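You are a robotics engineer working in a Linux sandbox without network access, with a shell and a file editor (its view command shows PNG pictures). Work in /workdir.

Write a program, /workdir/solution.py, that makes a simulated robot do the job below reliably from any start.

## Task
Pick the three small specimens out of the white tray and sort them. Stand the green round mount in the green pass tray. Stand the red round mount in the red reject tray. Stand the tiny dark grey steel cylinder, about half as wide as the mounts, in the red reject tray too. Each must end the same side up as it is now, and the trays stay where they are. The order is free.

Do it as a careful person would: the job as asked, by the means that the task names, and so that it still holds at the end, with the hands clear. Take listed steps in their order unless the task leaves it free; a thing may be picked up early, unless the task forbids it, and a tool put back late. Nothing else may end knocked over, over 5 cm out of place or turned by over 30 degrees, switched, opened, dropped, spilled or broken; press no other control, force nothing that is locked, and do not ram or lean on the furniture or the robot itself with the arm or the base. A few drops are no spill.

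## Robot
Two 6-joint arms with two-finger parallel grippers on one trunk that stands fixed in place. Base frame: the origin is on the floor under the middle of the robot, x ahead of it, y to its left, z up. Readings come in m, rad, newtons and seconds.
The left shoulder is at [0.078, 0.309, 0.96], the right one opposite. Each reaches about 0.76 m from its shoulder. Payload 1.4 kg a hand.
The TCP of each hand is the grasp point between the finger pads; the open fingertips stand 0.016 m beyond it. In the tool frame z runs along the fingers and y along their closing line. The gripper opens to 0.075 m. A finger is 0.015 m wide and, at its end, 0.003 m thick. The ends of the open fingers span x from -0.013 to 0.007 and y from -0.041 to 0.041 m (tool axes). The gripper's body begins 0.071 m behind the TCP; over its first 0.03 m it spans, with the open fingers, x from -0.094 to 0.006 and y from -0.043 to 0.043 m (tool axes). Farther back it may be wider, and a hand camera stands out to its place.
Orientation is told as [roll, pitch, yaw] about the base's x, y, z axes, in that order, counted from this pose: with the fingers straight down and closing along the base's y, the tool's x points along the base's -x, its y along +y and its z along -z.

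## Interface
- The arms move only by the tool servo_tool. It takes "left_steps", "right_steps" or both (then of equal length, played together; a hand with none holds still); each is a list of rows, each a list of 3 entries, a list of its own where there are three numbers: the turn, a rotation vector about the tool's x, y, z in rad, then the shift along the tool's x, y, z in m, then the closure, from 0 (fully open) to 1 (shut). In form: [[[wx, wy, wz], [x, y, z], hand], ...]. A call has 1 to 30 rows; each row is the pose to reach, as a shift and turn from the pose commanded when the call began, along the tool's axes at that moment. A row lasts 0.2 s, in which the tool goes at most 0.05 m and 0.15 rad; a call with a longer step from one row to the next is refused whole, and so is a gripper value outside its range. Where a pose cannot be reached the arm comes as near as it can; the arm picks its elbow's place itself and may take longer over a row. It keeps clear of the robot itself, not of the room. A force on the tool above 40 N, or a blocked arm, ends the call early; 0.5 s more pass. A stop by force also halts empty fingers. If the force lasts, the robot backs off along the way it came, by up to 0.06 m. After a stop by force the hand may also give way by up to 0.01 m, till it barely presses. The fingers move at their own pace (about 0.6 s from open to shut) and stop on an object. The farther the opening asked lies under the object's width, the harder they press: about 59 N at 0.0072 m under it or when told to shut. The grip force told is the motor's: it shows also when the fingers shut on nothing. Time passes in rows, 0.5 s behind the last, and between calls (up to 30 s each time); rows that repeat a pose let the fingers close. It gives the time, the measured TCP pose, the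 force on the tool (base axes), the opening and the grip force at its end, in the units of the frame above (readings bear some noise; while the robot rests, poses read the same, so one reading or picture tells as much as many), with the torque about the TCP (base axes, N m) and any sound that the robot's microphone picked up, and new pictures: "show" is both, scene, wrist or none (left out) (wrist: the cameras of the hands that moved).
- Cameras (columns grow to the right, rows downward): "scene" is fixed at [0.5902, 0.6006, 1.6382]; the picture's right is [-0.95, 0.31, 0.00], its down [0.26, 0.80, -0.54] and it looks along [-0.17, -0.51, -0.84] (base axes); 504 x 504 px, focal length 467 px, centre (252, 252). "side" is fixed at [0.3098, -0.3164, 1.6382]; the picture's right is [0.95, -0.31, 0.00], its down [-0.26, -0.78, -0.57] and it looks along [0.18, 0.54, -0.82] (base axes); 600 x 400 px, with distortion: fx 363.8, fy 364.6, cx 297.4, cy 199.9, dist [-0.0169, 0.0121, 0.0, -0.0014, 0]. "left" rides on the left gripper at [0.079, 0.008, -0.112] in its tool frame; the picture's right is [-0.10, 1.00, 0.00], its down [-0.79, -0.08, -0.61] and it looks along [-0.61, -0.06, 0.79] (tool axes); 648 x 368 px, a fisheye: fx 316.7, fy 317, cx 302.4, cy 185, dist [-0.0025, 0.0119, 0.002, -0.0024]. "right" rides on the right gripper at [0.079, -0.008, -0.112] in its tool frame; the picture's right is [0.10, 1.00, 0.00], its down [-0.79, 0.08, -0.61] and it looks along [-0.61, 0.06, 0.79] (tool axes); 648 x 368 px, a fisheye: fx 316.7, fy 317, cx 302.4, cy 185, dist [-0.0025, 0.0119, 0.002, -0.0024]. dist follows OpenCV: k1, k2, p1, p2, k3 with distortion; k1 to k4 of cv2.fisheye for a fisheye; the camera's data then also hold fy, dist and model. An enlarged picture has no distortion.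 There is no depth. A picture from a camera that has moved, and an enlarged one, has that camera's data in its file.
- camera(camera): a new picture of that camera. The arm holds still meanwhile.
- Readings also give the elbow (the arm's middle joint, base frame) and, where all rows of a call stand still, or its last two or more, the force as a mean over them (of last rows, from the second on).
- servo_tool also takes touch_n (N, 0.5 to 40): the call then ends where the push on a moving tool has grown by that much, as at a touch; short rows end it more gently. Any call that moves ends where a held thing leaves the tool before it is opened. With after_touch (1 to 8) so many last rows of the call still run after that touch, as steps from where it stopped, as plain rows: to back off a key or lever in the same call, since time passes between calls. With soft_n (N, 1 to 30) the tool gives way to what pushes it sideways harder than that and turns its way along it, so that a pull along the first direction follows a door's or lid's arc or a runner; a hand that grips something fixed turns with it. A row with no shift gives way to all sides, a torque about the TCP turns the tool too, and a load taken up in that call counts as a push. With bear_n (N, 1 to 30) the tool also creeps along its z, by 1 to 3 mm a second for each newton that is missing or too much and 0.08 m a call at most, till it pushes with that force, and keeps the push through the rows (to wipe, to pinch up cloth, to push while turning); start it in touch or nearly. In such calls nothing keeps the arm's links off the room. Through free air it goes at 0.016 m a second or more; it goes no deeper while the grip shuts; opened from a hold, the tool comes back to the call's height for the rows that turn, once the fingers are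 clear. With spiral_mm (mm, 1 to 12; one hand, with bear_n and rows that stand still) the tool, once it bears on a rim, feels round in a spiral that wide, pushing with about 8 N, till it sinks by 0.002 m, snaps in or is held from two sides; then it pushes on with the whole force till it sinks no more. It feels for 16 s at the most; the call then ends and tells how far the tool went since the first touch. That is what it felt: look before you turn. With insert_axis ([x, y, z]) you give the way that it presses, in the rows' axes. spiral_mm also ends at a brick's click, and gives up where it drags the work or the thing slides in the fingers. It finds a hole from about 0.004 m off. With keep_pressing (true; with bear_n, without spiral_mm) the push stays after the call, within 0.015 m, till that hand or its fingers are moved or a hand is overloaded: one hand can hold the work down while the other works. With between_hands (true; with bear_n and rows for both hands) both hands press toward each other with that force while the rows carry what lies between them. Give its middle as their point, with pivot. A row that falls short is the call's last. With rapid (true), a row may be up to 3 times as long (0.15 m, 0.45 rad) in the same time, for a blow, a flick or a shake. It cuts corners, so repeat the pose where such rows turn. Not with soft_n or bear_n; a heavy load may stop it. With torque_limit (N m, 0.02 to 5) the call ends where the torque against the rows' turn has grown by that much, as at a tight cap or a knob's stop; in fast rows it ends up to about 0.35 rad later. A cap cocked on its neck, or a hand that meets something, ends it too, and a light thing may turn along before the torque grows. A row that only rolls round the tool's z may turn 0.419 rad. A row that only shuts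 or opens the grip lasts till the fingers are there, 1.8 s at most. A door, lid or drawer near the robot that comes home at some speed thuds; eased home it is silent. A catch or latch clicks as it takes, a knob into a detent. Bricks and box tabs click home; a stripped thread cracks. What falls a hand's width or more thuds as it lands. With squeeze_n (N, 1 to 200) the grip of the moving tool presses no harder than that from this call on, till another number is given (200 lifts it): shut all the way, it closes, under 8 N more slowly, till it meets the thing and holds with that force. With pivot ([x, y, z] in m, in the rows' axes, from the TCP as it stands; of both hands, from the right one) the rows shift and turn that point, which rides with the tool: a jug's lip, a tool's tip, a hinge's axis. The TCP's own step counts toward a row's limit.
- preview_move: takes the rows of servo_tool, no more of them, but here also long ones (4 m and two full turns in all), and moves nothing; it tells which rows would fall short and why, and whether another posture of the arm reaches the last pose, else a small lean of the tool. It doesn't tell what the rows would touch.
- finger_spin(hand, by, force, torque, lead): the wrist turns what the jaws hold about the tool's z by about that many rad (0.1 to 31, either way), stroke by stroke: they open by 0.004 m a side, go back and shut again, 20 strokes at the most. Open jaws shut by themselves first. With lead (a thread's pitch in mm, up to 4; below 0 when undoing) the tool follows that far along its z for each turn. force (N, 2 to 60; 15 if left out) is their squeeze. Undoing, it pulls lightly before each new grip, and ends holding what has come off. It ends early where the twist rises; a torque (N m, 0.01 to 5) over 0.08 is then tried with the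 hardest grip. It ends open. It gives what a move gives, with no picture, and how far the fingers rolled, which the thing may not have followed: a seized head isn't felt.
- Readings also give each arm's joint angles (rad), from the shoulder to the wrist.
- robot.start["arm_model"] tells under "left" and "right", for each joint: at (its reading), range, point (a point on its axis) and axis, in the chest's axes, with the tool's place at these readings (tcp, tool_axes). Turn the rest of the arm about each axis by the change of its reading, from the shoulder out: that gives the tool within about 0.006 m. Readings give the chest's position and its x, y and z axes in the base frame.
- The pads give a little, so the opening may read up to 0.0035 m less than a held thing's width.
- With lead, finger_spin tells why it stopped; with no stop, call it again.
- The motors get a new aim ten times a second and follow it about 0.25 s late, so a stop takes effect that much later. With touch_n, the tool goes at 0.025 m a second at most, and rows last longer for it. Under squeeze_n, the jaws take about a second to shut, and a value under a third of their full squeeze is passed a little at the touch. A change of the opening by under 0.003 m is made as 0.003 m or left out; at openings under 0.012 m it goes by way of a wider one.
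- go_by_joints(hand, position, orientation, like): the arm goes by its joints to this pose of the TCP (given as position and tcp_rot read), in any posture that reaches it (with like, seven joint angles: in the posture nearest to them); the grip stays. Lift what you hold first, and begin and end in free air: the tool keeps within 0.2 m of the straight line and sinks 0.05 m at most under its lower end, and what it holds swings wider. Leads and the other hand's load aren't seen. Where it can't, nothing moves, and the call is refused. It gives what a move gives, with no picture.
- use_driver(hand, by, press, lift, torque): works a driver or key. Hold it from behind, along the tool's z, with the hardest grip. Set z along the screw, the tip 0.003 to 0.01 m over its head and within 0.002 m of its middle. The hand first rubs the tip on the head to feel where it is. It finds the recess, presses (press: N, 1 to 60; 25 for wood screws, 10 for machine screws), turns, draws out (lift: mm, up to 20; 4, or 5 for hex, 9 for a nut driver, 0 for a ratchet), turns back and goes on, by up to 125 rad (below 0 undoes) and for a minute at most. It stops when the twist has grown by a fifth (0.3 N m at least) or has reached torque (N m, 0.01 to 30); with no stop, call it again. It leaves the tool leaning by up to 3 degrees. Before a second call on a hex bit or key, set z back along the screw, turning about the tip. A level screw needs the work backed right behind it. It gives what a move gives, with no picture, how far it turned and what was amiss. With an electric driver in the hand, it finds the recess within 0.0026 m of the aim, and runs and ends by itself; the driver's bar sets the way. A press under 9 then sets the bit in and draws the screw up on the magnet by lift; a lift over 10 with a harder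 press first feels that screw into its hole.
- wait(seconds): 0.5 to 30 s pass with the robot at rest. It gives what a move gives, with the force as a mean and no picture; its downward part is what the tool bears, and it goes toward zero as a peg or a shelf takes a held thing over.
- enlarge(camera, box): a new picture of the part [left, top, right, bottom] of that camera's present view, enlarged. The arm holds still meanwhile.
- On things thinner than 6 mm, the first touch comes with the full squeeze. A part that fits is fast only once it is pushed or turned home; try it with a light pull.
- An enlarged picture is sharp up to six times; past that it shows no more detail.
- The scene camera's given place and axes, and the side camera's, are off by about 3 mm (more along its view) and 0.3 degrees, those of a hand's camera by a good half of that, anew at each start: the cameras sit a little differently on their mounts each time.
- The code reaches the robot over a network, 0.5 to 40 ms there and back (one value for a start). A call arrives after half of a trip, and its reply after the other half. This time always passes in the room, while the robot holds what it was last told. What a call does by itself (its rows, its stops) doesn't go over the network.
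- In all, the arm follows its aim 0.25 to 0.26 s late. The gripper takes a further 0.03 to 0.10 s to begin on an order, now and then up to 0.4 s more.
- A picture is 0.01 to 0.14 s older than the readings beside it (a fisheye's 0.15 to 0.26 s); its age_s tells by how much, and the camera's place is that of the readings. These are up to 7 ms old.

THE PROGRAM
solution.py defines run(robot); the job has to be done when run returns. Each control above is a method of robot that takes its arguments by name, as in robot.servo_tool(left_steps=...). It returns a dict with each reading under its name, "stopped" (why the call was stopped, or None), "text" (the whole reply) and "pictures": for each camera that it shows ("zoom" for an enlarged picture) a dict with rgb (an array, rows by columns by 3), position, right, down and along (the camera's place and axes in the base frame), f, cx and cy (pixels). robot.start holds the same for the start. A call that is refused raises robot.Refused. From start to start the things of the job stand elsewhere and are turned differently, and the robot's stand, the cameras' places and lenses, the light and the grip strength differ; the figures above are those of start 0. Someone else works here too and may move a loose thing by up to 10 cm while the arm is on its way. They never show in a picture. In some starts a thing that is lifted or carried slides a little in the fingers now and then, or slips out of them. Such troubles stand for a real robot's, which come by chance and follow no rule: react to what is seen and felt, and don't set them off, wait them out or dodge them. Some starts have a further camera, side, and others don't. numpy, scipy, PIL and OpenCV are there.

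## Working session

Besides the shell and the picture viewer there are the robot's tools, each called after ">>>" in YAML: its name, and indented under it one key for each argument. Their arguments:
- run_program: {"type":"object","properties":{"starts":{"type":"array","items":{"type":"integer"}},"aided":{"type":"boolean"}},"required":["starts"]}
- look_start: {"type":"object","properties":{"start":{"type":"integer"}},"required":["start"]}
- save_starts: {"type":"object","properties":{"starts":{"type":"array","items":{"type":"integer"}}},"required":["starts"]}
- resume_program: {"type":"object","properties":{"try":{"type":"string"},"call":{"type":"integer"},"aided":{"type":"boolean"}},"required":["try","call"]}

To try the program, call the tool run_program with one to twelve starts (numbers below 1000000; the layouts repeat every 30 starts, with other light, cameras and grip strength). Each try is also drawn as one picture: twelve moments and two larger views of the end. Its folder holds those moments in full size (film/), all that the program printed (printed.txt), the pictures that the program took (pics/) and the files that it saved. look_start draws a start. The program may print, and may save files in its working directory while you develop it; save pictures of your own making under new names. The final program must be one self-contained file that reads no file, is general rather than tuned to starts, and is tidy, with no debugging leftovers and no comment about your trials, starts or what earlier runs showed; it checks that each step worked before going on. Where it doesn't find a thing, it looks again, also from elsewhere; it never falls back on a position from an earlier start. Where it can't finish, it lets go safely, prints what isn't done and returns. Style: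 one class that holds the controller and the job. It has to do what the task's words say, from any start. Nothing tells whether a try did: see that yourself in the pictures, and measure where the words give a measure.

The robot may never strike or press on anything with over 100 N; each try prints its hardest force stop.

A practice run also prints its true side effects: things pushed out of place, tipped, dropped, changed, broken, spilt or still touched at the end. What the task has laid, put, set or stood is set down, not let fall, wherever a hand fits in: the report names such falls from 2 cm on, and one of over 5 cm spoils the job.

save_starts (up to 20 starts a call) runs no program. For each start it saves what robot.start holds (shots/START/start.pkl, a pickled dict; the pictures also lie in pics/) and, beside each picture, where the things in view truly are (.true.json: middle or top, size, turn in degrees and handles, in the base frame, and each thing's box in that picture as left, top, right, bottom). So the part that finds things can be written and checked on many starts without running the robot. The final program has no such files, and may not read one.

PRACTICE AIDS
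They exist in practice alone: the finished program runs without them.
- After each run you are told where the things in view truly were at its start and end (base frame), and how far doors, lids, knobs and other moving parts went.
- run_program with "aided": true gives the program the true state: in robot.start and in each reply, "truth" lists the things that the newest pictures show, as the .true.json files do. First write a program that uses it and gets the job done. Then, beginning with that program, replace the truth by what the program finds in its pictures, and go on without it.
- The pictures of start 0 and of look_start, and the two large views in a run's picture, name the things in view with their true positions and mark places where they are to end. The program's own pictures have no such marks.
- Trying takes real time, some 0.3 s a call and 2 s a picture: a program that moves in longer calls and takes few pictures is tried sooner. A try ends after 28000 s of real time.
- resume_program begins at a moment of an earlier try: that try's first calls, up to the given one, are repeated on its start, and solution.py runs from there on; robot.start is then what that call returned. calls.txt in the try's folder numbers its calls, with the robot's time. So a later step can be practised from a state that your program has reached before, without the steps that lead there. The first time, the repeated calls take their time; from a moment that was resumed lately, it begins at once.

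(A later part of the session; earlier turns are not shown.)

```bash
cd /workdir/dev; cat p3_vis.py
```

```text
# ------------------------------------------------------------------------------------ vision

def make_view(picture):
    """A picture with its camera's data, in the form that the functions below take."""
    return SimpleNamespace(
        rgb=picture["rgb"].astype(np.float32),
        eye=np.array(picture["position"], float),
        axes=np.stack([picture[key] for key in ("right", "down", "along")], axis=1),
        focal=np.array([picture["f"], picture.get("fy", picture["f"])]),
        centre=np.array([picture["cx"], picture["cy"]]) - 0.5,
        model=picture.get("model"),
        dist=picture.get("dist"))


def project(view, points):
    """Pixel (column, row) of each point; NaN where the lens cannot see it."""
    local = (np.asarray(points) - view.eye) @ view.axes
    across = np.linalg.norm(local[..., :2], axis=-1, keepdims=True) + 1e-12
    angle = np.arctan2(across, local[..., 2:])
    angle = np.where(angle < (1.0 if view.model == "radial" else 1.4), angle, np.nan)
    if view.model == "fisheye":
        radius = angle * np.polyval([*view.dist[::-1], 1.0], angle ** 2)
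        flat = local[..., :2] / across * radius
    else:
        flat = local[..., :2] / across * np.tan(angle)
    if view.model == "radial":
        k1, k2, p1, p2, k3 = view.dist
        r2 = np.sum(flat ** 2, axis=-1, keepdims=True)
        gain = np.polyval([k3, k2, k1, 1.0], r2) + 2 * flat @ np.array([[p2], [p1]])
        flat = flat * gain + r2 * [p2, p1]
    return view.centre + view.focal * flat


def sample(image, pixels):
    """Values of a one-channel image at pixels; NaN outside the image."""
    pixels = np.nan_to_num(pixels, nan=-9.0)
    return map_coordinates(image, [pixels[..., 1], pixels[..., 0]], order=1, cval=np.nan)


def likeness(view, colour):
    """How much each pixel looks like a colour; a clear edge is a step of one or more."""
    red, green, blue = np.moveaxis(cv2.GaussianBlur(view.rgb, (0, 0), 0.7), -1, 0)
    total = red + green + blue + 30
    if colour == "red":
        return np.clip((red - np.maximum(green, blue)) / total / 0.15, 0, 2.0)
    if colour == "green":
        return np.clip((green - np.maximum(red, blue)) / total / 0.08, 0, 3.0)
    if colour == "dark green":
        return np.clip((2 * green - red - blue) / total / 0.08, 0, 3.0)
    low = np.minimum(np.minimum(red, green), blue)
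    high = np.maximum(np.maximum(red, green), blue)
    if colour == "white":
        return np.log(low + 15) / 0.5
    return -np.log(high + 15) / 0.3 - np.clip((high - low) / total - 0.08, 0, 0.15) / 0.03


def layers_of(view, colour):
    """A picture's three channels, on a scale that does not depend on the light, and its likeness to a colour."""
    return [*np.moveaxis(np.log(cv2.GaussianBlur(view.rgb, (0, 0), 0.7) + 15), -1, 0), likeness(view, colour)]


def read_layers(layers, pixels):
    """Colours and likeness at pixels."""
    values = np.stack([sample(layer, pixels) for layer in layers], axis=-1)
    return values[..., :3], values[..., 3]


def blanked(view, corners):
    """A view with a convex solid taken out."""
    rgb = view.rgb.copy()
    cv2.fillConvexPoly(rgb, cv2.convexHull(np.int32(np.nan_to_num(project(view, corners)))), (np.nan,) * 3)
    return changed(view, rgb=rgb)


def frame_box(view, points):
    """The square part of a view that holds some points, as left, top, right, bottom."""
    pixels = project(view, points)
    low, high = np.nanmin(pixels, axis=0), np.nanmax(pixels, axis=0)
    size = np.array(view.rgb.shape[1::-1])
    width = int(min((high - low).max() + 4, size.min()))
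    corner = np.clip((low + high - width) / 2, 0, size - width).astype(int)
    return [*corner.tolist(), *(corner + width).tolist()]


def search(view, like, thing, area, yaws):
    """The pose within an area at which a thing's outline stands out best, and its score.

    The picture is laid onto the planes of the thing's foot and top.  Where both show the thing
    lies its footprint, whatever the angle of view.
    """
    width, height = thing.shape[1:3]
    step = max(width / 36, 0.001)
    band = max(width / 24, 0.002)
    pad = int((np.hypot(*thing.shape[:2]) / 2 + band) / step) + 1
    low, high = np.array(area)
    counts = ((high - low) / step).astype(int) + 1
    xs, ys = (low[i] + step * np.arange(-pad, counts[i] + pad) for i in range(2))
    plane = np.stack(np.meshgrid(xs, ys, [thing.foot[2]], indexing="ij"), axis=-1)[:, :, 0]
    plan = np.minimum(*(sample(like, project(view, plane + z * UP)) for z in (0, height)))

    rings = [np.vstack([path, path[:1]]) for path in (footprint(thing.shape, grow) for grow in (-band, band))]
    lengths = np.linalg.norm(np.diff(rings[1], axis=0), axis=1)
    rings = [along(path, lengths, np.arange(32) / 32) for path in rings]
    best = (-np.inf, None)
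    for yaw in yaws:
        inner, outer = (np.rint(path @ turn(yaw * UP)[:2, :2].T / step).astype(int) + pad for path in rings)
        score = np.zeros(counts, np.float32)
        for (i, j), (k, m) in zip(inner, outer):
            contrast = (plan[i:i + counts[0], j:j + counts[1]] - plan[k:k + counts[0], m:m + counts[1]])
            score += np.nan_to_num(np.clip(contrast, -0.5, 1.0))
        cell = np.unravel_index(score.argmax(), score.shape)
        if score[cell] / len(inner) > best[0]:
            foot = np.r_[low + step * np.array(cell), thing.foot[2]]
            best = (score[cell] / len(inner), changed(thing, foot=foot, yaw=yaw))
    return best


def ring(specimen, degrees, share, level):
    """Points round a specimen's axis, at a share of its radius; level runs from -1 to 1 between its faces."""
    diameter, _, thickness, _ = SPECIMENS[specimen.name][1]
    angles = np.radians(degrees)
    return np.c_[share * diameter * np.cos(angles), share * diameter * np.sin(angles),
                 np.full(len(angles), level * thickness)] / 2


def facing_frames(view, specimen, middles):
    """A specimen's axes, as rows, at each of some places: toward the eye, across, and out of the face in view."""
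    toward = view.eye - middles
    axis = np.copysign(1, toward @ specimen.top)[:, None] * specimen.top
    across = np.cross(axis, toward)
    across /= np.linalg.norm(across, axis=1, keepdims=True)
    return np.stack([np.cross(across, axis), across, axis], axis=1)


def specimen_scores(view, layers, specimen, feet, in_sight):
    """How well a view shows a specimen that rests at each of some places, and how well a mark on its face."""
    middles = feet + specimen.shape[2] / 2 * UP
    frames = facing_frames(view, specimen, middles)
    edge = 1 - CHAMFER / SPECIMENS[specimen.name][1][2]

    def read(points):
        return read_layers(layers, project(view, middles[:, None] + points @ frames))

    outline = np.vstack([ring(specimen, range(120, 241, 30), 1, edge), ring(specimen, range(-60, 61, 30), 1, -edge),
                         *(ring(specimen, [-90, 90], 1, level) for level in (-0.6, 0, 0.6))])
    core, core_like = read(0.84 * outline)
    inner, outer, around = (read(scale * outline)[0] for scale in (0.94, 1.06, 1.16))
    edges = (np.tanh(np.linalg.norm(core - around, axis=-1) / 0.5)
             + np.tanh(np.linalg.norm(inner - outer, axis=-1) / 0.3))
    flank, flank_like = read(np.vstack([ring(specimen, [-50, 0, 50], 1, level) for level in (0.2, 0.5)]))
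    face, face_like = read(np.vstack([ring(specimen, range(0, 360, 40), share, 1) for share in (0.15, 0.4)]))
    if specimen.colour == "grey":
        own = (around.max(axis=-1) - core.max(axis=-1)) / 0.4
        own[:, :5] = 2 - np.ptp(core[:, :5], axis=-1) / 0.3
        mark = (face.min(axis=-1).mean(axis=1) - flank.max(axis=-1).mean(axis=1)) / 0.5
    else:
        own = np.minimum(core_like, flank_like.mean(axis=1, keepdims=True))
        mark = 2 - 2 * np.quantile(face_like, 0.25, axis=1) / np.maximum(flank_like.mean(axis=1), 0.1)
    seen = in_sight(middles[:, None] + outline @ frames)
    body = np.sum(seen * np.nan_to_num(edges / 2 * np.clip(own, 0, 1)), axis=1) / np.maximum(seen.sum(axis=1), 11)
    return body, np.nan_to_num(np.clip(mark, 0, 1))


def metal_side(view, layers, specimen):
    """Which way a specimen's bare metal face looks; a mount's other face is lettered, the cylinder's is dark."""
    frame = facing_frames(view, specimen, middle(specimen)[None])[0]
    points = np.vstack([ring(specimen, range(0, 360, 20), share, 1) for share in (0.1, 0.2, 0.3, 0.4)])
    lightness = np.min(layers[:3], axis=0)
    low, high = np.quantile(sample(lightness, project(view, middle(specimen) + points @ frame)), [0.15, 0.85])
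    bare = low > np.nanquantile(lightness, 0.98) - 1.05 if specimen.colour == "grey" else high - low < 0.45
    return frame[2] if bare else -frame[2]


def silhouette(view, corners, count):
    """Points spread over the silhouette of a convex solid, their pixels and outward normals."""
    rays = corners - view.eye
    rays /= np.linalg.norm(rays, axis=1, keepdims=True)
    ahead = rays.mean(axis=0)
    across = np.linalg.svd(ahead[None])[2][1:]
    flat = 1000 * (rays @ across.T) / (rays @ ahead)[:, None]
    order = cv2.convexHull(flat.astype(np.float32), returnPoints=False)[:, 0]
    order = np.r_[order, order[0]]
    lengths = np.linalg.norm(np.diff(rays[order], axis=0), axis=1)
    shares = (np.arange(count) + 0.5) / count
    points = along(corners[order], lengths, shares)
    pixels = project(view, points)
    tangents = project(view, along(corners[order], lengths, shares + 1e-3)) - pixels
    normals = tangents[:, ::-1] * [1, -1] / (np.linalg.norm(tangents, axis=1, keepdims=True) + 1e-12)
    facing = np.nansum((pixels - project(view, corners.mean(axis=0))) * normals)
    return points, pixels, normals * np.sign(facing)


def find_edges(view, like, pixels, normals, reach, sharp):
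    """Offset of the nearby edge along each normal; NaN where there is none.

    The edge is where the likeness falls most, or, if sharp, where the colour changes most.
    """
    offsets = np.arange(-reach - 1.5, reach + 1.75, 0.5)
    lines = pixels[:, None] + offsets[:, None] * normals[:, None]
    profile = sample(like, lines)
    fall = profile[:, :-6] - profile[:, 6:]
    slope = profile[:, 2:-4] - profile[:, 4:-2] + 0.2 * fall
    if sharp:
        smooth = cv2.GaussianBlur(view.rgb, (0, 0), 0.7)
        colours = np.stack([sample(smooth[..., channel], lines) for channel in range(3)], axis=-1)
        slope = np.linalg.norm(colours[:, 2:-4] - colours[:, 4:-2], axis=-1)
    slope = np.nan_to_num(np.where(fall > 0.1, slope, 0))
    rows = np.arange(len(pixels))
    peak = np.clip(slope.argmax(axis=1), 1, slope.shape[1] - 2)
    before, top, after = (slope[rows, peak + shift] for shift in (-1, 0, 1))
    between = np.clip(0.5 * (before - after) / np.minimum(before - 2 * top + after, -1e-9), -1, 1)
    return np.where(fall[rows, peak] > 0.25, offsets[peak + 3] + 0.5 * between, np.nan)


def fit(view, like, solids, pivot, spread, reach, usable):
    """Move convex solids as one body until their silhouettes lie on the picture's edges.

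    spread holds the expected size of the turn about the pivot and of the shift (six numbers),
    reach the farthest edge to look for, in pixels, and usable tells which points count.  Returns
    the turn, the shift and the share of the silhouette in view that the picture confirms.
    """
    def moved(state, points):
        return (points - pivot) @ turn(state[:3]).T + pivot + state[3:]

    state = np.zeros(6)
    stiffness = np.asarray(spread, float) ** -2
    for radius in [*np.geomspace(max(reach, 3), 3, 8), 2.5, 2.5, 2]:
        parts = [silhouette(view, moved(state, corners), 120) for corners in solids]
        points, pixels, normals = (np.vstack(column) for column in zip(*parts))
        points = (points - pivot - state[3:]) @ turn(state[:3]) + pivot
        chosen = usable(points)
        points, pixels, normals = points[chosen], pixels[chosen], normals[chosen]
        if len(points) < 12:
            return np.eye(3), np.zeros(3), 0.0
        offsets = find_edges(view, like, pixels, normals, radius, sharp=radius < 3)
        found = np.isfinite(offsets)
        shown = np.isfinite(sample(like, pixels + 4 * normals) + sample(like, pixels - 4 * normals))
        if found.sum() < 12:
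            return np.eye(3), np.zeros(3), 0.0
        points, normals = points[found], normals[found]
        edges = pixels[found] + offsets[found, None] * normals

        def misses(trial):
            return np.nan_to_num(np.sum((project(view, moved(trial, points)) - edges) * normals, axis=1))

        for _ in range(3):
            miss = misses(state)
            slopes = np.stack([(misses(state + step) - miss) / 1e-6 for step in 1e-6 * np.eye(6)], axis=1)
            # An edge inside the silhouette may be that of something in front; it counts for less.
            weights = 0.25 / (1 + (np.where(miss > 0, 4, 2) * miss / radius) ** 2)
            state -= np.linalg.solve(slopes.T @ (weights[:, None] * slopes) + np.diag(stiffness),
                                     slopes.T @ (weights * miss) + stiffness * state)
    confirmed = np.abs(misses(state)) < max(1.5, 0.0004 / pixel_size(view, pivot))
    return turn(state[:3]), state[3:], confirmed.sum() / max(shown.sum(), 0.65 * len(shown))


def sharpen(view, layers, specimen, usable, spread):
    """Shift a specimen to where its outline follows a picture's edges best; returns that share and the specimen.

    spread is the doubt of the height at which it rests.  The underside of a lying specimen mirrors
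    the ground, so it does not count.
    """
    ahead = (specimen.foot - view.eye) / np.linalg.norm(specimen.foot - view.eye)
    frame = np.vstack([np.linalg.svd(ahead[None])[2][1:], 4 * ahead])
    steps = np.array(list(itertools.product(range(-4, 5), range(-4, 5), range(-6, 7)))) @ frame
    ticks, height = np.arange(-20, 21), specimen.foot[2]
    for size in max(specimen.shape) * np.array([0.04, 0.012]):
        tick = max(0.5 * size / pixel_size(view, specimen.foot), 0.4)
        points, pixels, normals = silhouette(view, solid(specimen), 48)
        colours, like = read_layers(layers, pixels[:, None] + tick * ticks[:, None] * normals[:, None])
        strength = (np.linalg.norm(colours[:, 4:] - colours[:, :-4], axis=-1)
                    + 0.4 * np.clip(like[:, :-4] - like[:, 4:], -1, 1))
        counts = usable(points) & ((points[:, 2] > specimen.foot[2] + specimen.shape[2] / 4) | (not lies(specimen)))
        strength = np.nan_to_num(strength) * counts[:, None]
        strength /= np.maximum(strength.max(axis=1, keepdims=True), 0.2)
        offsets = np.sum((project(view, points + size * steps[:, None]) - pixels) * normals, axis=-1) / tick
        matches = sum(np.interp(offset, ticks[2:-2], line, 0, 0)
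                      for offset, line in zip(np.nan_to_num(offsets.T), strength))
        rises = specimen.foot[2] + size * steps[:, 2] - height
        shares = matches / max(counts.sum(), 32) - 0.015 * (rises / spread) ** 2
        specimen = changed(specimen, foot=specimen.foot + size * steps[shares.argmax()])
    return shares.max(), specimen


def pixel_size(view, point):
    """Metres that a pixel covers at a point."""
    return np.linalg.norm(point - view.eye) / view.focal[0]


def settle(view, tray):
    """A tray that is roughly found, fitted to a picture."""
    rotation, shift, _ = fit(view, likeness(view, tray.colour), [solid(tray)], tray.foot,
                             [1e-4, 1e-4, 0.3, 0.05, 0.05, 0.003], 0.008 / pixel_size(view, tray.foot), off_label(tray))
    return changed(tray, foot=tray.foot + shift, yaw=tray.yaw + turn_vector(rotation)[2])


def off_label(tray):
    """The test for points of a tray's outline that no label can cover."""
    def usable(points):
        local = in_own_frame(tray, points)
        return (np.abs(local[:, 0]) > LABEL_LENGTH / 2) | (local[:, 2] > tray.shape[2] / 2)
    return usable


def level_by_tray(view, tray, pivot, doubt):
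    """Find a tray in front of a hand whose tilt about a pivot is in doubt by some angle.

    Returns the share of the outline that is confirmed, the turn of the view that makes the tray
    level, and the tray as the turned view shows it.
    """
    like = likeness(view, tray.colour)
    area = (pivot[:2] - [0.06, 0.2], pivot[:2] + [0.26, 0.2])
    tilts = np.linspace(-doubt, doubt, 5 if doubt > 0.06 else 3)
    guesses = []
    for roll, pitch, rise in itertools.product(tilts, tilts, (-doubt / 8, 0, doubt / 8)):
        tilt = turn([roll, pitch, 0])
        tilted = changed(view, eye=pivot + tilt @ (view.eye - pivot), axes=tilt @ view.axes)
        score, guess = search(tilted, like, changed(tray, foot=(BENCH_Z + rise) * UP), area, TRAY_YAWS)
        guesses.append((score, guess, tilt, tilted))
    fits = []
    for _, guess, tilt, tilted in sorted(guesses, key=lambda entry: -entry[0])[:6]:
        rotation, shift, share = fit(tilted, like, [solid(guess)], pivot, [doubt, doubt, 0.2, 0.03, 0.03, doubt / 6],
                                     20, off_label(guess))
        level = Rotation.align_vectors([UP], [rotation @ UP])[0].as_matrix()
        foot = pivot + level @ (rotation @ (guess.foot - pivot) + shift)
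        if abs(foot[2] - BENCH_Z) < 0.3 * doubt and np.linalg.norm(turn_vector(level @ tilt)) < 2.2 * doubt:
            yaw = guess.yaw + turn_vector(level @ rotation)[2]
            fits.append((share, level @ tilt, changed(tray, foot=foot, yaw=yaw)))
    return max(fits, key=lambda entry: entry[0], default=(0.0, None, None))
```

```bash
cd /workdir/dev; sed -n 1,400p p4_ctl.py
```

```text
# ----------------------------------------------------------------------------------- the job

class SpecimenSorter:
    """Finds the trays and specimens, and carries each specimen to its tray.

    Poses in this class are true ones.  Each hand keeps the turn and the shift (hand.twist,
    hand.offset) that lead from its readings to its true pose.  A step that does not work out
    raises RuntimeError; the hands are then freed, and the specimen is looked for anew.
    """

    def __init__(self, robot):
        self.robot = robot
        self.reading = robot.start
        self.fixed_cameras = [name for name in ("scene", "side") if name in robot.start["pictures"]]
        self.hands = [self.make_hand(side) for side in ("left", "right")]
        self.things = {}
        self.last_seen = {}
        self.metal_up = {}
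        self.upset = set()  # specimens that may have tipped over
        self.lane_x = np.inf
        self.back_x = np.inf

    def make_hand(self, side):
        """The record of an arm: its joints, its camera, and what is known of its hand."""
        model = self.reading["arm_model"][side]
        live = [i for i, axis in enumerate(model["axis"]) if np.any(axis)]
        at, limits, points, axes = (np.array(model[key], float)[live] for key in ("at", "range", "point", "axis"))
        chain = SimpleNamespace(
            at=at, limits=limits, points=points, axes=axes / np.linalg.norm(axes, axis=1, keepdims=True),
            tcp=np.array(model["tcp"]), tool=np.array(model["tool_axes"]).T,
            chest=np.array(self.reading["chest position"]), chest_axes=np.array(self.reading["chest axes"]).T)
        hand = SimpleNamespace(
            side=side, chain=chain, shoulder=chain.chest + chain.chest_axes @ np.r_[points[0, :2], points[1, 2]],
            motor_side=-np.sign(axes[4] @ chain.tool[:, 0]),
            camera=self.in_tool_frame(make_view(self.reading["pictures"][side]), side), camera_shift=None,
            twist=np.eye(3), offset=np.zeros(3), measured=False,
            gap=FULL_GAP, parked=False, load=None, grip=None)
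        hand.aim, hand.aim_axes = self.read_pose(hand)
        return hand

    def other(self, hand):
        """The hand on the other side."""
        return self.hands[hand is self.hands[0]]

    # ---- moving

    def read_pose(self, hand):
        """TCP and tool axes as the robot reads them."""
        return np.array(self.reading[hand.side + "_position"]), tool_axes(*self.reading[hand.side + "_tcp_rot"])

    def true_pose(self, hand):
        """Nip and tool axes as they truly are."""
        position, axes = self.read_pose(hand)
        axes = hand.twist @ axes
        return position + hand.offset + axes @ NIP, axes

    @staticmethod
    def as_read(hand, nip, axes):
        """What the robot reads when a hand truly has this nip and these axes."""
        return nip - axes @ NIP - hand.offset, hand.twist.T @ axes

    def miss(self, hand, nip):
        """The way from where the nip is to where it should be."""
        return nip - self.true_pose(hand)[0]

    def lead(self, hand):
        """How far the command lies below the hand."""
        return self.read_pose(hand)[0][2] - hand.aim[2]

    def send(self, hand, shift, axes=None, speed=0.05, pause=1, **options):
        """Shift a hand's command straight and smoothly, and turn it to axes of the readings' frame."""
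        axes = hand.aim_axes if axes is None else axes
        if shift.any() and arm_stretch(hand.shoulder, hand.aim + shift, axes) > FULL_STRETCH:
            raise RuntimeError(f"the {hand.side} arm is too short")
        spin = turn_vector(axes @ hand.aim_axes.T)
        rows = int(np.ceil(max(np.linalg.norm(shift) / (0.2 * speed), np.linalg.norm(spin) / 0.08, 1)))
        shares = np.arange(1, rows + 1) / rows
        shares = np.r_[shares - 0.5 * np.sin(2 * np.pi * shares) / (2 * np.pi), np.ones(pause)]
        closure = float(np.clip(1 - hand.gap / FULL_GAP, 0, 1))
        reached = 0.0
        for part in np.array_split(shares, len(shares) // 30 + 1):
            steps = [[(hand.aim_axes.T @ spin * share).tolist(), (hand.aim_axes.T @ shift * share).tolist(), closure]
                     for share in part - reached]
            self.reading = self.robot.servo_tool(**{hand.side + "_steps": steps}, **options)
            if self.reading["stopped"]:
                hand.aim, hand.aim_axes = self.read_pose(hand)
                raise RuntimeError(f"the {hand.side} hand was stopped ({self.reading['stopped']})")
            hand.aim = hand.aim + shift * (part[-1] - reached)
            hand.aim_axes = turn(spin * (part[-1] - reached)) @ hand.aim_axes
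            reached = part[-1]
            if hand.load and not self.holds(hand):
                raise RuntimeError(f"the {hand.load.name} has left the fingers")

    def move(self, hand, nip, axes, tolerance):
        """Go straight to a pose, aiming high by the arm's sag, and make up for what is left."""
        position, read_axes = self.as_read(hand, nip, axes)
        if arm_posture(hand.chain, position, read_axes) is None:
            raise RuntimeError(f"the {hand.side} hand cannot reach {np.round(nip, 3)}")
        hand.parked = False
        sag = max(LEAST_SAG, -0.8 * self.lead(hand))
        self.send(hand, position + sag * UP - hand.aim, read_axes, 0.08 if hand.load else 0.15)
        for _ in range(2):
            miss = self.miss(hand, nip)
            miss[2] = max(miss[2], 0) + min(miss[2] + 0.008, 0)
            if np.linalg.norm(miss) > tolerance:
                self.send(hand, 0.8 * miss)

    def rise(self, hand, z):
        """Go straight up to a height, and end a backward lean."""
        position = self.read_pose(hand)[0]
        outward = (position - hand.shoulder)[:2]
        above = position[:2] + RISING_LAG * outward / np.linalg.norm(outward)
        for _ in range(4):
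            lacking = z - self.true_pose(hand)[0][2]
            if lacking > 0.003:
                self.send(hand, np.r_[above - hand.aim[:2], lacking])
        nip, axes = self.true_pose(hand)
        if axes[2, 0] > 0.25:
            self.move(hand, nip, tool_axes(0, -LEANS.max(), 0), 0.01)

    def lower(self, hand, nip, beyond=0.0):
        """Come down onto a place, or beyond it, in ever shorter steps; an empty hand steers on the way.

        Returns whether something stopped the hand; it then rests there without pressing.
        """
        free_lead = np.inf
        for _ in range(20):
            step = self.miss(hand, nip)
            height = -step[2]
            if height + beyond < 0.001:
                break
            step[:2] *= 0 if hand.load or height < 0.004 else 0.8
            step[2] = -min(max(0.6 * height, 0.003), height + beyond)
            self.send(hand, step, speed=0.04)
            follows = height + self.miss(hand, nip)[2] > -0.5 * step[2]
            free_lead = self.lead(hand) if follows else min(free_lead, self.lead(hand))
            pressed = self.lead(hand) - max(free_lead, 0)
            if pressed > (np.clip(0.002 + height, 0.002, 0.012) if hand.load else 0.012):
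                self.send(hand, pressed * UP)
                return True
        return False

    def travel(self, hand, nip, axes, tolerance=0.005):
        """Go to a pose along the lane of the trays, with the other hand out of the way."""
        self.park(self.other(hand))
        self.rise(hand, min(nip[2], HOVER_Z))
        start, start_axes = self.true_pose(hand)
        if abs(start[1] - nip[1]) > 0.06:
            for end, end_axes in ((start, start_axes), (nip, axes)):
                if end[0] > self.lane_x + 0.01:
                    self.move(hand, np.array([self.lane_x, end[1], max(end[2], nip[2])]), end_axes, 0.012)
        self.move(hand, nip, axes, tolerance)

    def park(self, hand):
        """Take a hand back to its own side."""
        if hand.parked:
            return
        self.rise(hand, HOVER_Z)
        nip = self.true_pose(hand)[0]
        if nip[2] < LOOK_Z - 0.01:
            self.send(hand, np.array([-LOOK_BACK / 2, 0, LOOK_Z - nip[2]]), speed=0.15)
        self.move(hand, PARKING * [1, np.sign(hand.shoulder[1]), 1], tool_axes(0, -LEANS[0], 0), 0.03)
        hand.parked = True

    def set_gap(self, hand, gap):
        """Open or shut the fingers, and give them time."""
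        if gap != hand.gap:
            hand.gap = gap
            self.send(hand, np.zeros(3), pause=5 if gap == 0 else 3, squeeze_n=SQUEEZE_N)

    # ---- seeing

    def picture(self, camera, box=None):
        """A new view from a camera, or an enlarged one of a box in it."""
        if box is None:
            return make_view(self.robot.camera(camera=camera)["pictures"][camera])
        return make_view(self.robot.enlarge(camera=camera, box=box)["pictures"]["zoom"])

    def fixed_picture(self, camera, area):
        """A fixed camera's view, enlarged about an area of the bench."""
        corners = np.array(list(itertools.product(*zip(*area), (BENCH_Z, BENCH_Z + 0.03))))
        return self.picture(camera, frame_box(make_view(self.robot.start["pictures"][camera]), corners))

    def in_tool_frame(self, view, side):
        """A hand camera's view with its place told in the tool frame."""
        axes = tool_axes(*self.reading[side + "_tcp_rot"])
        return changed(view, eye=axes.T @ (view.eye - self.reading[side + "_position"]), axes=axes.T @ view.axes)

    def in_base_frame(self, hand, view):
        """A view told in the tool frame, put at its true place."""
        nip, axes = self.true_pose(hand)
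        shift = np.zeros(3) if hand.camera_shift is None else hand.camera_shift
        return changed(view, eye=nip + axes @ (view.eye + shift - NIP), axes=axes @ view.axes)

    def hand_picture(self, hand, points=None):
        """A view from a hand, told in the tool frame; enlarged about points of that frame, if given."""
        box = None if points is None else frame_box(hand.camera, points)
        return self.in_tool_frame(self.picture(hand.side, box), hand.side)

    def check_camera(self, hand):
        """Measure on the fingertips how the hand's camera sits off its nominal place."""
        self.set_gap(hand, 0.06)
        tips = both_sides(FINGERTIP, self.reading[hand.side + "_finger_gap"])
        view = self.hand_picture(hand, np.vstack(tips) * [1, 1.3, 1.5])
        _, shift, share = fit(view, likeness(view, "grey"), tips, np.zeros(3), [1e-5] * 3 + [0.003] * 3,
                              0.005 / pixel_size(view, NIP), lambda points: points[:, 2] > 0.001)
        if share > 0.6 and np.linalg.norm(shift) < 0.01:
            hand.camera_shift = -shift

    def register(self, hand, picture, name):
        """Find a tray in a hand's picture, and learn from it how the hand truly stands.

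        The tray lies level on the bench, which gives the hand's tilt and height.  If it is about
        where it was, it gives the rest of the hand's pose too; otherwise it has been moved.
        """
        pivot = self.read_pose(hand)[0] + hand.offset
        doubt = np.radians(3 if hand.measured else 6)
        view = self.in_base_frame(hand, picture)
        if hand.load:
            load = solid(hand.load) - hand.load.foot - hand.grip.lift * UP
            view = blanked(view, self.true_pose(hand)[0] + 1.3 * load)
        share, level, tray = level_by_tray(view, make_thing(name, BENCH_Z), pivot, doubt)
        if share < 0.55:
            return False
        known = self.things.get(name, tray)
        swing = turn(((known.yaw - tray.yaw + np.pi / 2) % np.pi - np.pi / 2) * UP)
        shift = known.foot - pivot - swing @ (tray.foot - pivot)
        if np.linalg.norm(turn_vector(swing)) > 2.3 * doubt or np.linalg.norm(shift[:2]) > 0.45 * doubt:
            known, swing, shift = tray, np.eye(3), np.zeros(3)
        shift[2] = BENCH_Z - tray.foot[2]
        self.things[name] = changed(known, foot=np.r_[known.foot[:2], BENCH_Z])
        hand.twist, hand.offset, hand.measured = swing @ level @ hand.twist, hand.offset + shift, True
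        return True

    def trays(self):
        """The trays whose places are known."""
        return [self.things[name] for name in TRAYS if name in self.things]

    def tray_under(self, point):
        """The tray that a point is over, or None."""
        return next((tray for tray in self.trays() if outside(tray, point) < 0), None)

    def ground(self, points):
        """The places of points on what lies under them."""
        points = np.array(points, float)
        points[..., 2] = BENCH_Z + TRAY_FLOOR * np.any([outside(tray, points) < 0 for tray in self.trays()], axis=0)
        return points

    def in_sight(self, eye, points, name, rise=0.0):
        """Which points of a specimen no wall or other specimen hides, if all stands higher by rise."""
        rays = eye - points
        seen = np.ones(points.shape[:-1], bool)
        for thing in self.things.values():
            to_top = np.maximum(thing.foot[2] + thing.shape[2] + rise + 0.001 - points[..., 2], 0) / rays[..., 2]
            if thing.name in TRAYS:
                at_rim = outside(thing, points + rays * to_top[..., None])
                seen &= (to_top == 0) | np.where(outside(thing, points) < 0, at_rim < -TRAY_WALL, at_rim > 0)
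            elif thing.name != name:
                level = rays * [1, 1, 0]
                to_axis = np.sum((thing.foot - points) * level, axis=-1) / np.sum(level ** 2, axis=-1)
                seen &= outside(thing, points + rays * np.clip(to_axis, 0, to_top)[..., None]) > 0
        return seen

    def spot(self, view, name, area, tops=(UP,), rises=(0.0,)):
        """A specimen in an area of a view, or None; tops are the poses, rises the heights to allow for."""
        specimen = make_thing(name, BENCH_Z)
        layers = layers_of(view, specimen.colour)
        step = specimen.shape[0] / 12
        feet = self.ground(grid(area, step))
        free = (np.abs(feet[:, 0] - self.lane_x - 0.002) < 0.073) | (feet[:, 2] > BENCH_Z)
        for thing in self.things.values():
            if thing.name in SPECIMENS and thing.name != name and specimen.colour == "grey":
                free &= outside(thing, feet) > 0.003
        if not free.any():
            return None
        mark_weight = 0.4 * np.allclose(tops, UP)

        def best(guess, feet, rise):
            body, mark = specimen_scores(view, layers, guess, feet + rise * UP,
                                         lambda points: self.in_sight(view.eye, points, name, rise))
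            scores = body * (1 - mark_weight + mark_weight * mark)
            return scores.max(), feet[scores.argmax()], rise

        fits = []
        for guess in (posed(specimen, top) for top in tops):
            _, foot, rise = max((best(guess, feet[free], rise) for rise in rises), key=lambda entry: entry[0])
            score, foot, rise = best(guess, self.ground(grid((foot[:2] - step, foot[:2] + step), step / 3)), rise)
            starts = [foot + rise * UP]
            if name in self.things and outside(self.things[name], foot) < 0:
                starts.append(self.things[name].foot)
            for start in starts:
                share, fitted = sharpen(view, layers, changed(guess, foot=start),
                                        lambda points: self.in_sight(view.eye, points, name), max(0.0015, *rises))
                fits.append(changed(fitted, quality=(score + share) / 2))
        specimen = max(fits, key=lambda each: each.quality)
        return changed(specimen, metal=metal_side(view, layers, specimen)) if specimen.quality > LEAST_QUALITY else None

    def oriented(self, specimen):
        """A spotted specimen with its top side told by its metal face, if it is known where that one was."""
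        if specimen.name not in self.metal_up:
            return specimen
        return posed(specimen, specimen.metal if self.metal_up[specimen.name] else -specimen.metal)

    def note(self, specimen):
        """Remember where a specimen rests."""
        self.things[specimen.name] = self.last_seen[specimen.name] = changed(specimen, foot=self.ground(specimen.foot))

    def spot_again(self, view, name, rises=(0.0,)):
        """A specimen about where and how it is known to rest, as a view shows it, or None."""
        known = self.things[name]
        return self.spot(view, name, (known.foot[:2] - 0.02, known.foot[:2] + 0.02), [known.top], rises)

    def take_stock(self, view, area, names):
        """Look for some specimens in an area of a view; returns the names of those seen."""
        seen = []
        for name in sorted(names, key=lambda name: SPECIMENS[name][0] == "grey"):
            specimen = name not in self.upset and self.spot(view, name, area)
            if name in self.things and not (specimen and specimen.quality > SURE_QUALITY):
                specimen = self.spot_again(view, name)
            if specimen:
                self.note(specimen)
                seen.append(name)
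        return seen

    def can_see(self, hand, nip, axes, specimen):
        """Whether a hand's camera has a clear view of a specimen from a pose."""
        return self.in_sight(nip + axes @ (hand.camera.eye - NIP), middle(specimen)[None], specimen.name)[0]

    def close_look(self, hand, name):
        """A specimen under the hand as an enlarged picture shows it, or None; and the way of the look."""
        known = self.things[name]
        nip, axes = self.true_pose(hand)
        region = known.foot + np.array(list(itertools.product((-0.03, 0.03), (-0.035, 0.035), (0, 0.02))))
        view = self.in_base_frame(hand, self.hand_picture(hand, (region - nip) @ axes + NIP))
        specimen = self.spot_again(view, name, np.linspace(-0.009, 0.009, 7))
        return specimen, (known.foot - view.eye) / np.linalg.norm(known.foot - view.eye)

    def measure(self, hand, name, range_trust):
        """Correct a specimen's place, and the hand's height, by a close look."""
        specimen, ray = self.close_look(hand, name)
        known = self.things.pop(name)
        if specimen is None:
            raise RuntimeError(f"the {name} is not where it was")
        specimen.foot = specimen.foot - (1 - range_trust) * ray * (ray @ (specimen.foot - known.foot))
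        if name not in self.upset:
            self.metal_up.setdefault(name, specimen.metal @ specimen.top > 0)
        elif not lies(specimen):
            specimen = self.oriented(specimen)
        if stands_right(specimen):
            self.upset.discard(name)
        self.note(specimen)
        hand.offset = hand.offset + self.things[name].foot - specimen.foot

    def lookout(self, hand, point):
        """The nip and axes from which a hand looks at a point of the bench, or None."""
        for yaw in HAND_YAWS[np.abs(HAND_YAWS) < 1.0]:
            nip = np.r_[point[:2], LOOK_Z] - LOOK_BACK * turn(yaw * UP)[:, 0]
            axes = tool_axes(0, -LEANS[0], yaw)
            if np.isfinite(self.strain(hand, nip, axes)) and self.can_work(hand, nip, axes):
                return nip, axes
        return None

    def look_at(self, hand, tray, y):
        """Look at a tray from in front of it, as near to some y as need be; returns the view."""
        places = [tray.foot, np.r_[tray.foot[0], np.clip(y, tray.foot[1] - 0.08, tray.foot[1] + 0.08)]]
        pose = self.lookout(hand, places[0]) or self.lookout(hand, places[1])
        if pose is None:
            raise RuntimeError(f"the {hand.side} hand cannot look at the {tray.name}")
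        self.travel(hand, *pose, 0.015)
        if hand.camera_shift is None:
            self.check_camera(hand)
        picture = self.hand_picture(hand)
        if not self.register(hand, picture, tray.name):
            del self.things[tray.name]
            raise RuntimeError(f"the {tray.name} is not where it was")
        return self.in_base_frame(hand, picture)

    def around(self, point, reach):
        """The stretch of the bench's lane within some reach of a point."""
        return (np.array([min(self.lane_x, point[0]) - 0.075, point[1] - reach]),
                np.array([max(self.lane_x, point[0]) + 0.075, point[1] + reach]))

    # ---- finding

    def survey(self, name):
        """Look for a tray with the fixed cameras; the white one is known by a mount in it."""
        found = []
        for camera in self.fixed_cameras:
            view = self.picture(camera)
            tray = make_thing(name, BENCH_Z)
            for _ in range(3 if name == "white tray" else 1):
                score, guess = search(view, likeness(view, tray.colour), tray, WORK_AREA, TRAY_YAWS)
                if score < 0.45:
                    break
                found.append((score, camera, settle(view, guess)))
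                view = blanked(view, solid(guess))
        for _, camera, tray in sorted(found, key=lambda entry: -entry[0]):
            if name not in self.things or np.linalg.norm(self.things[name].foot - tray.foot) > 0.02:
```

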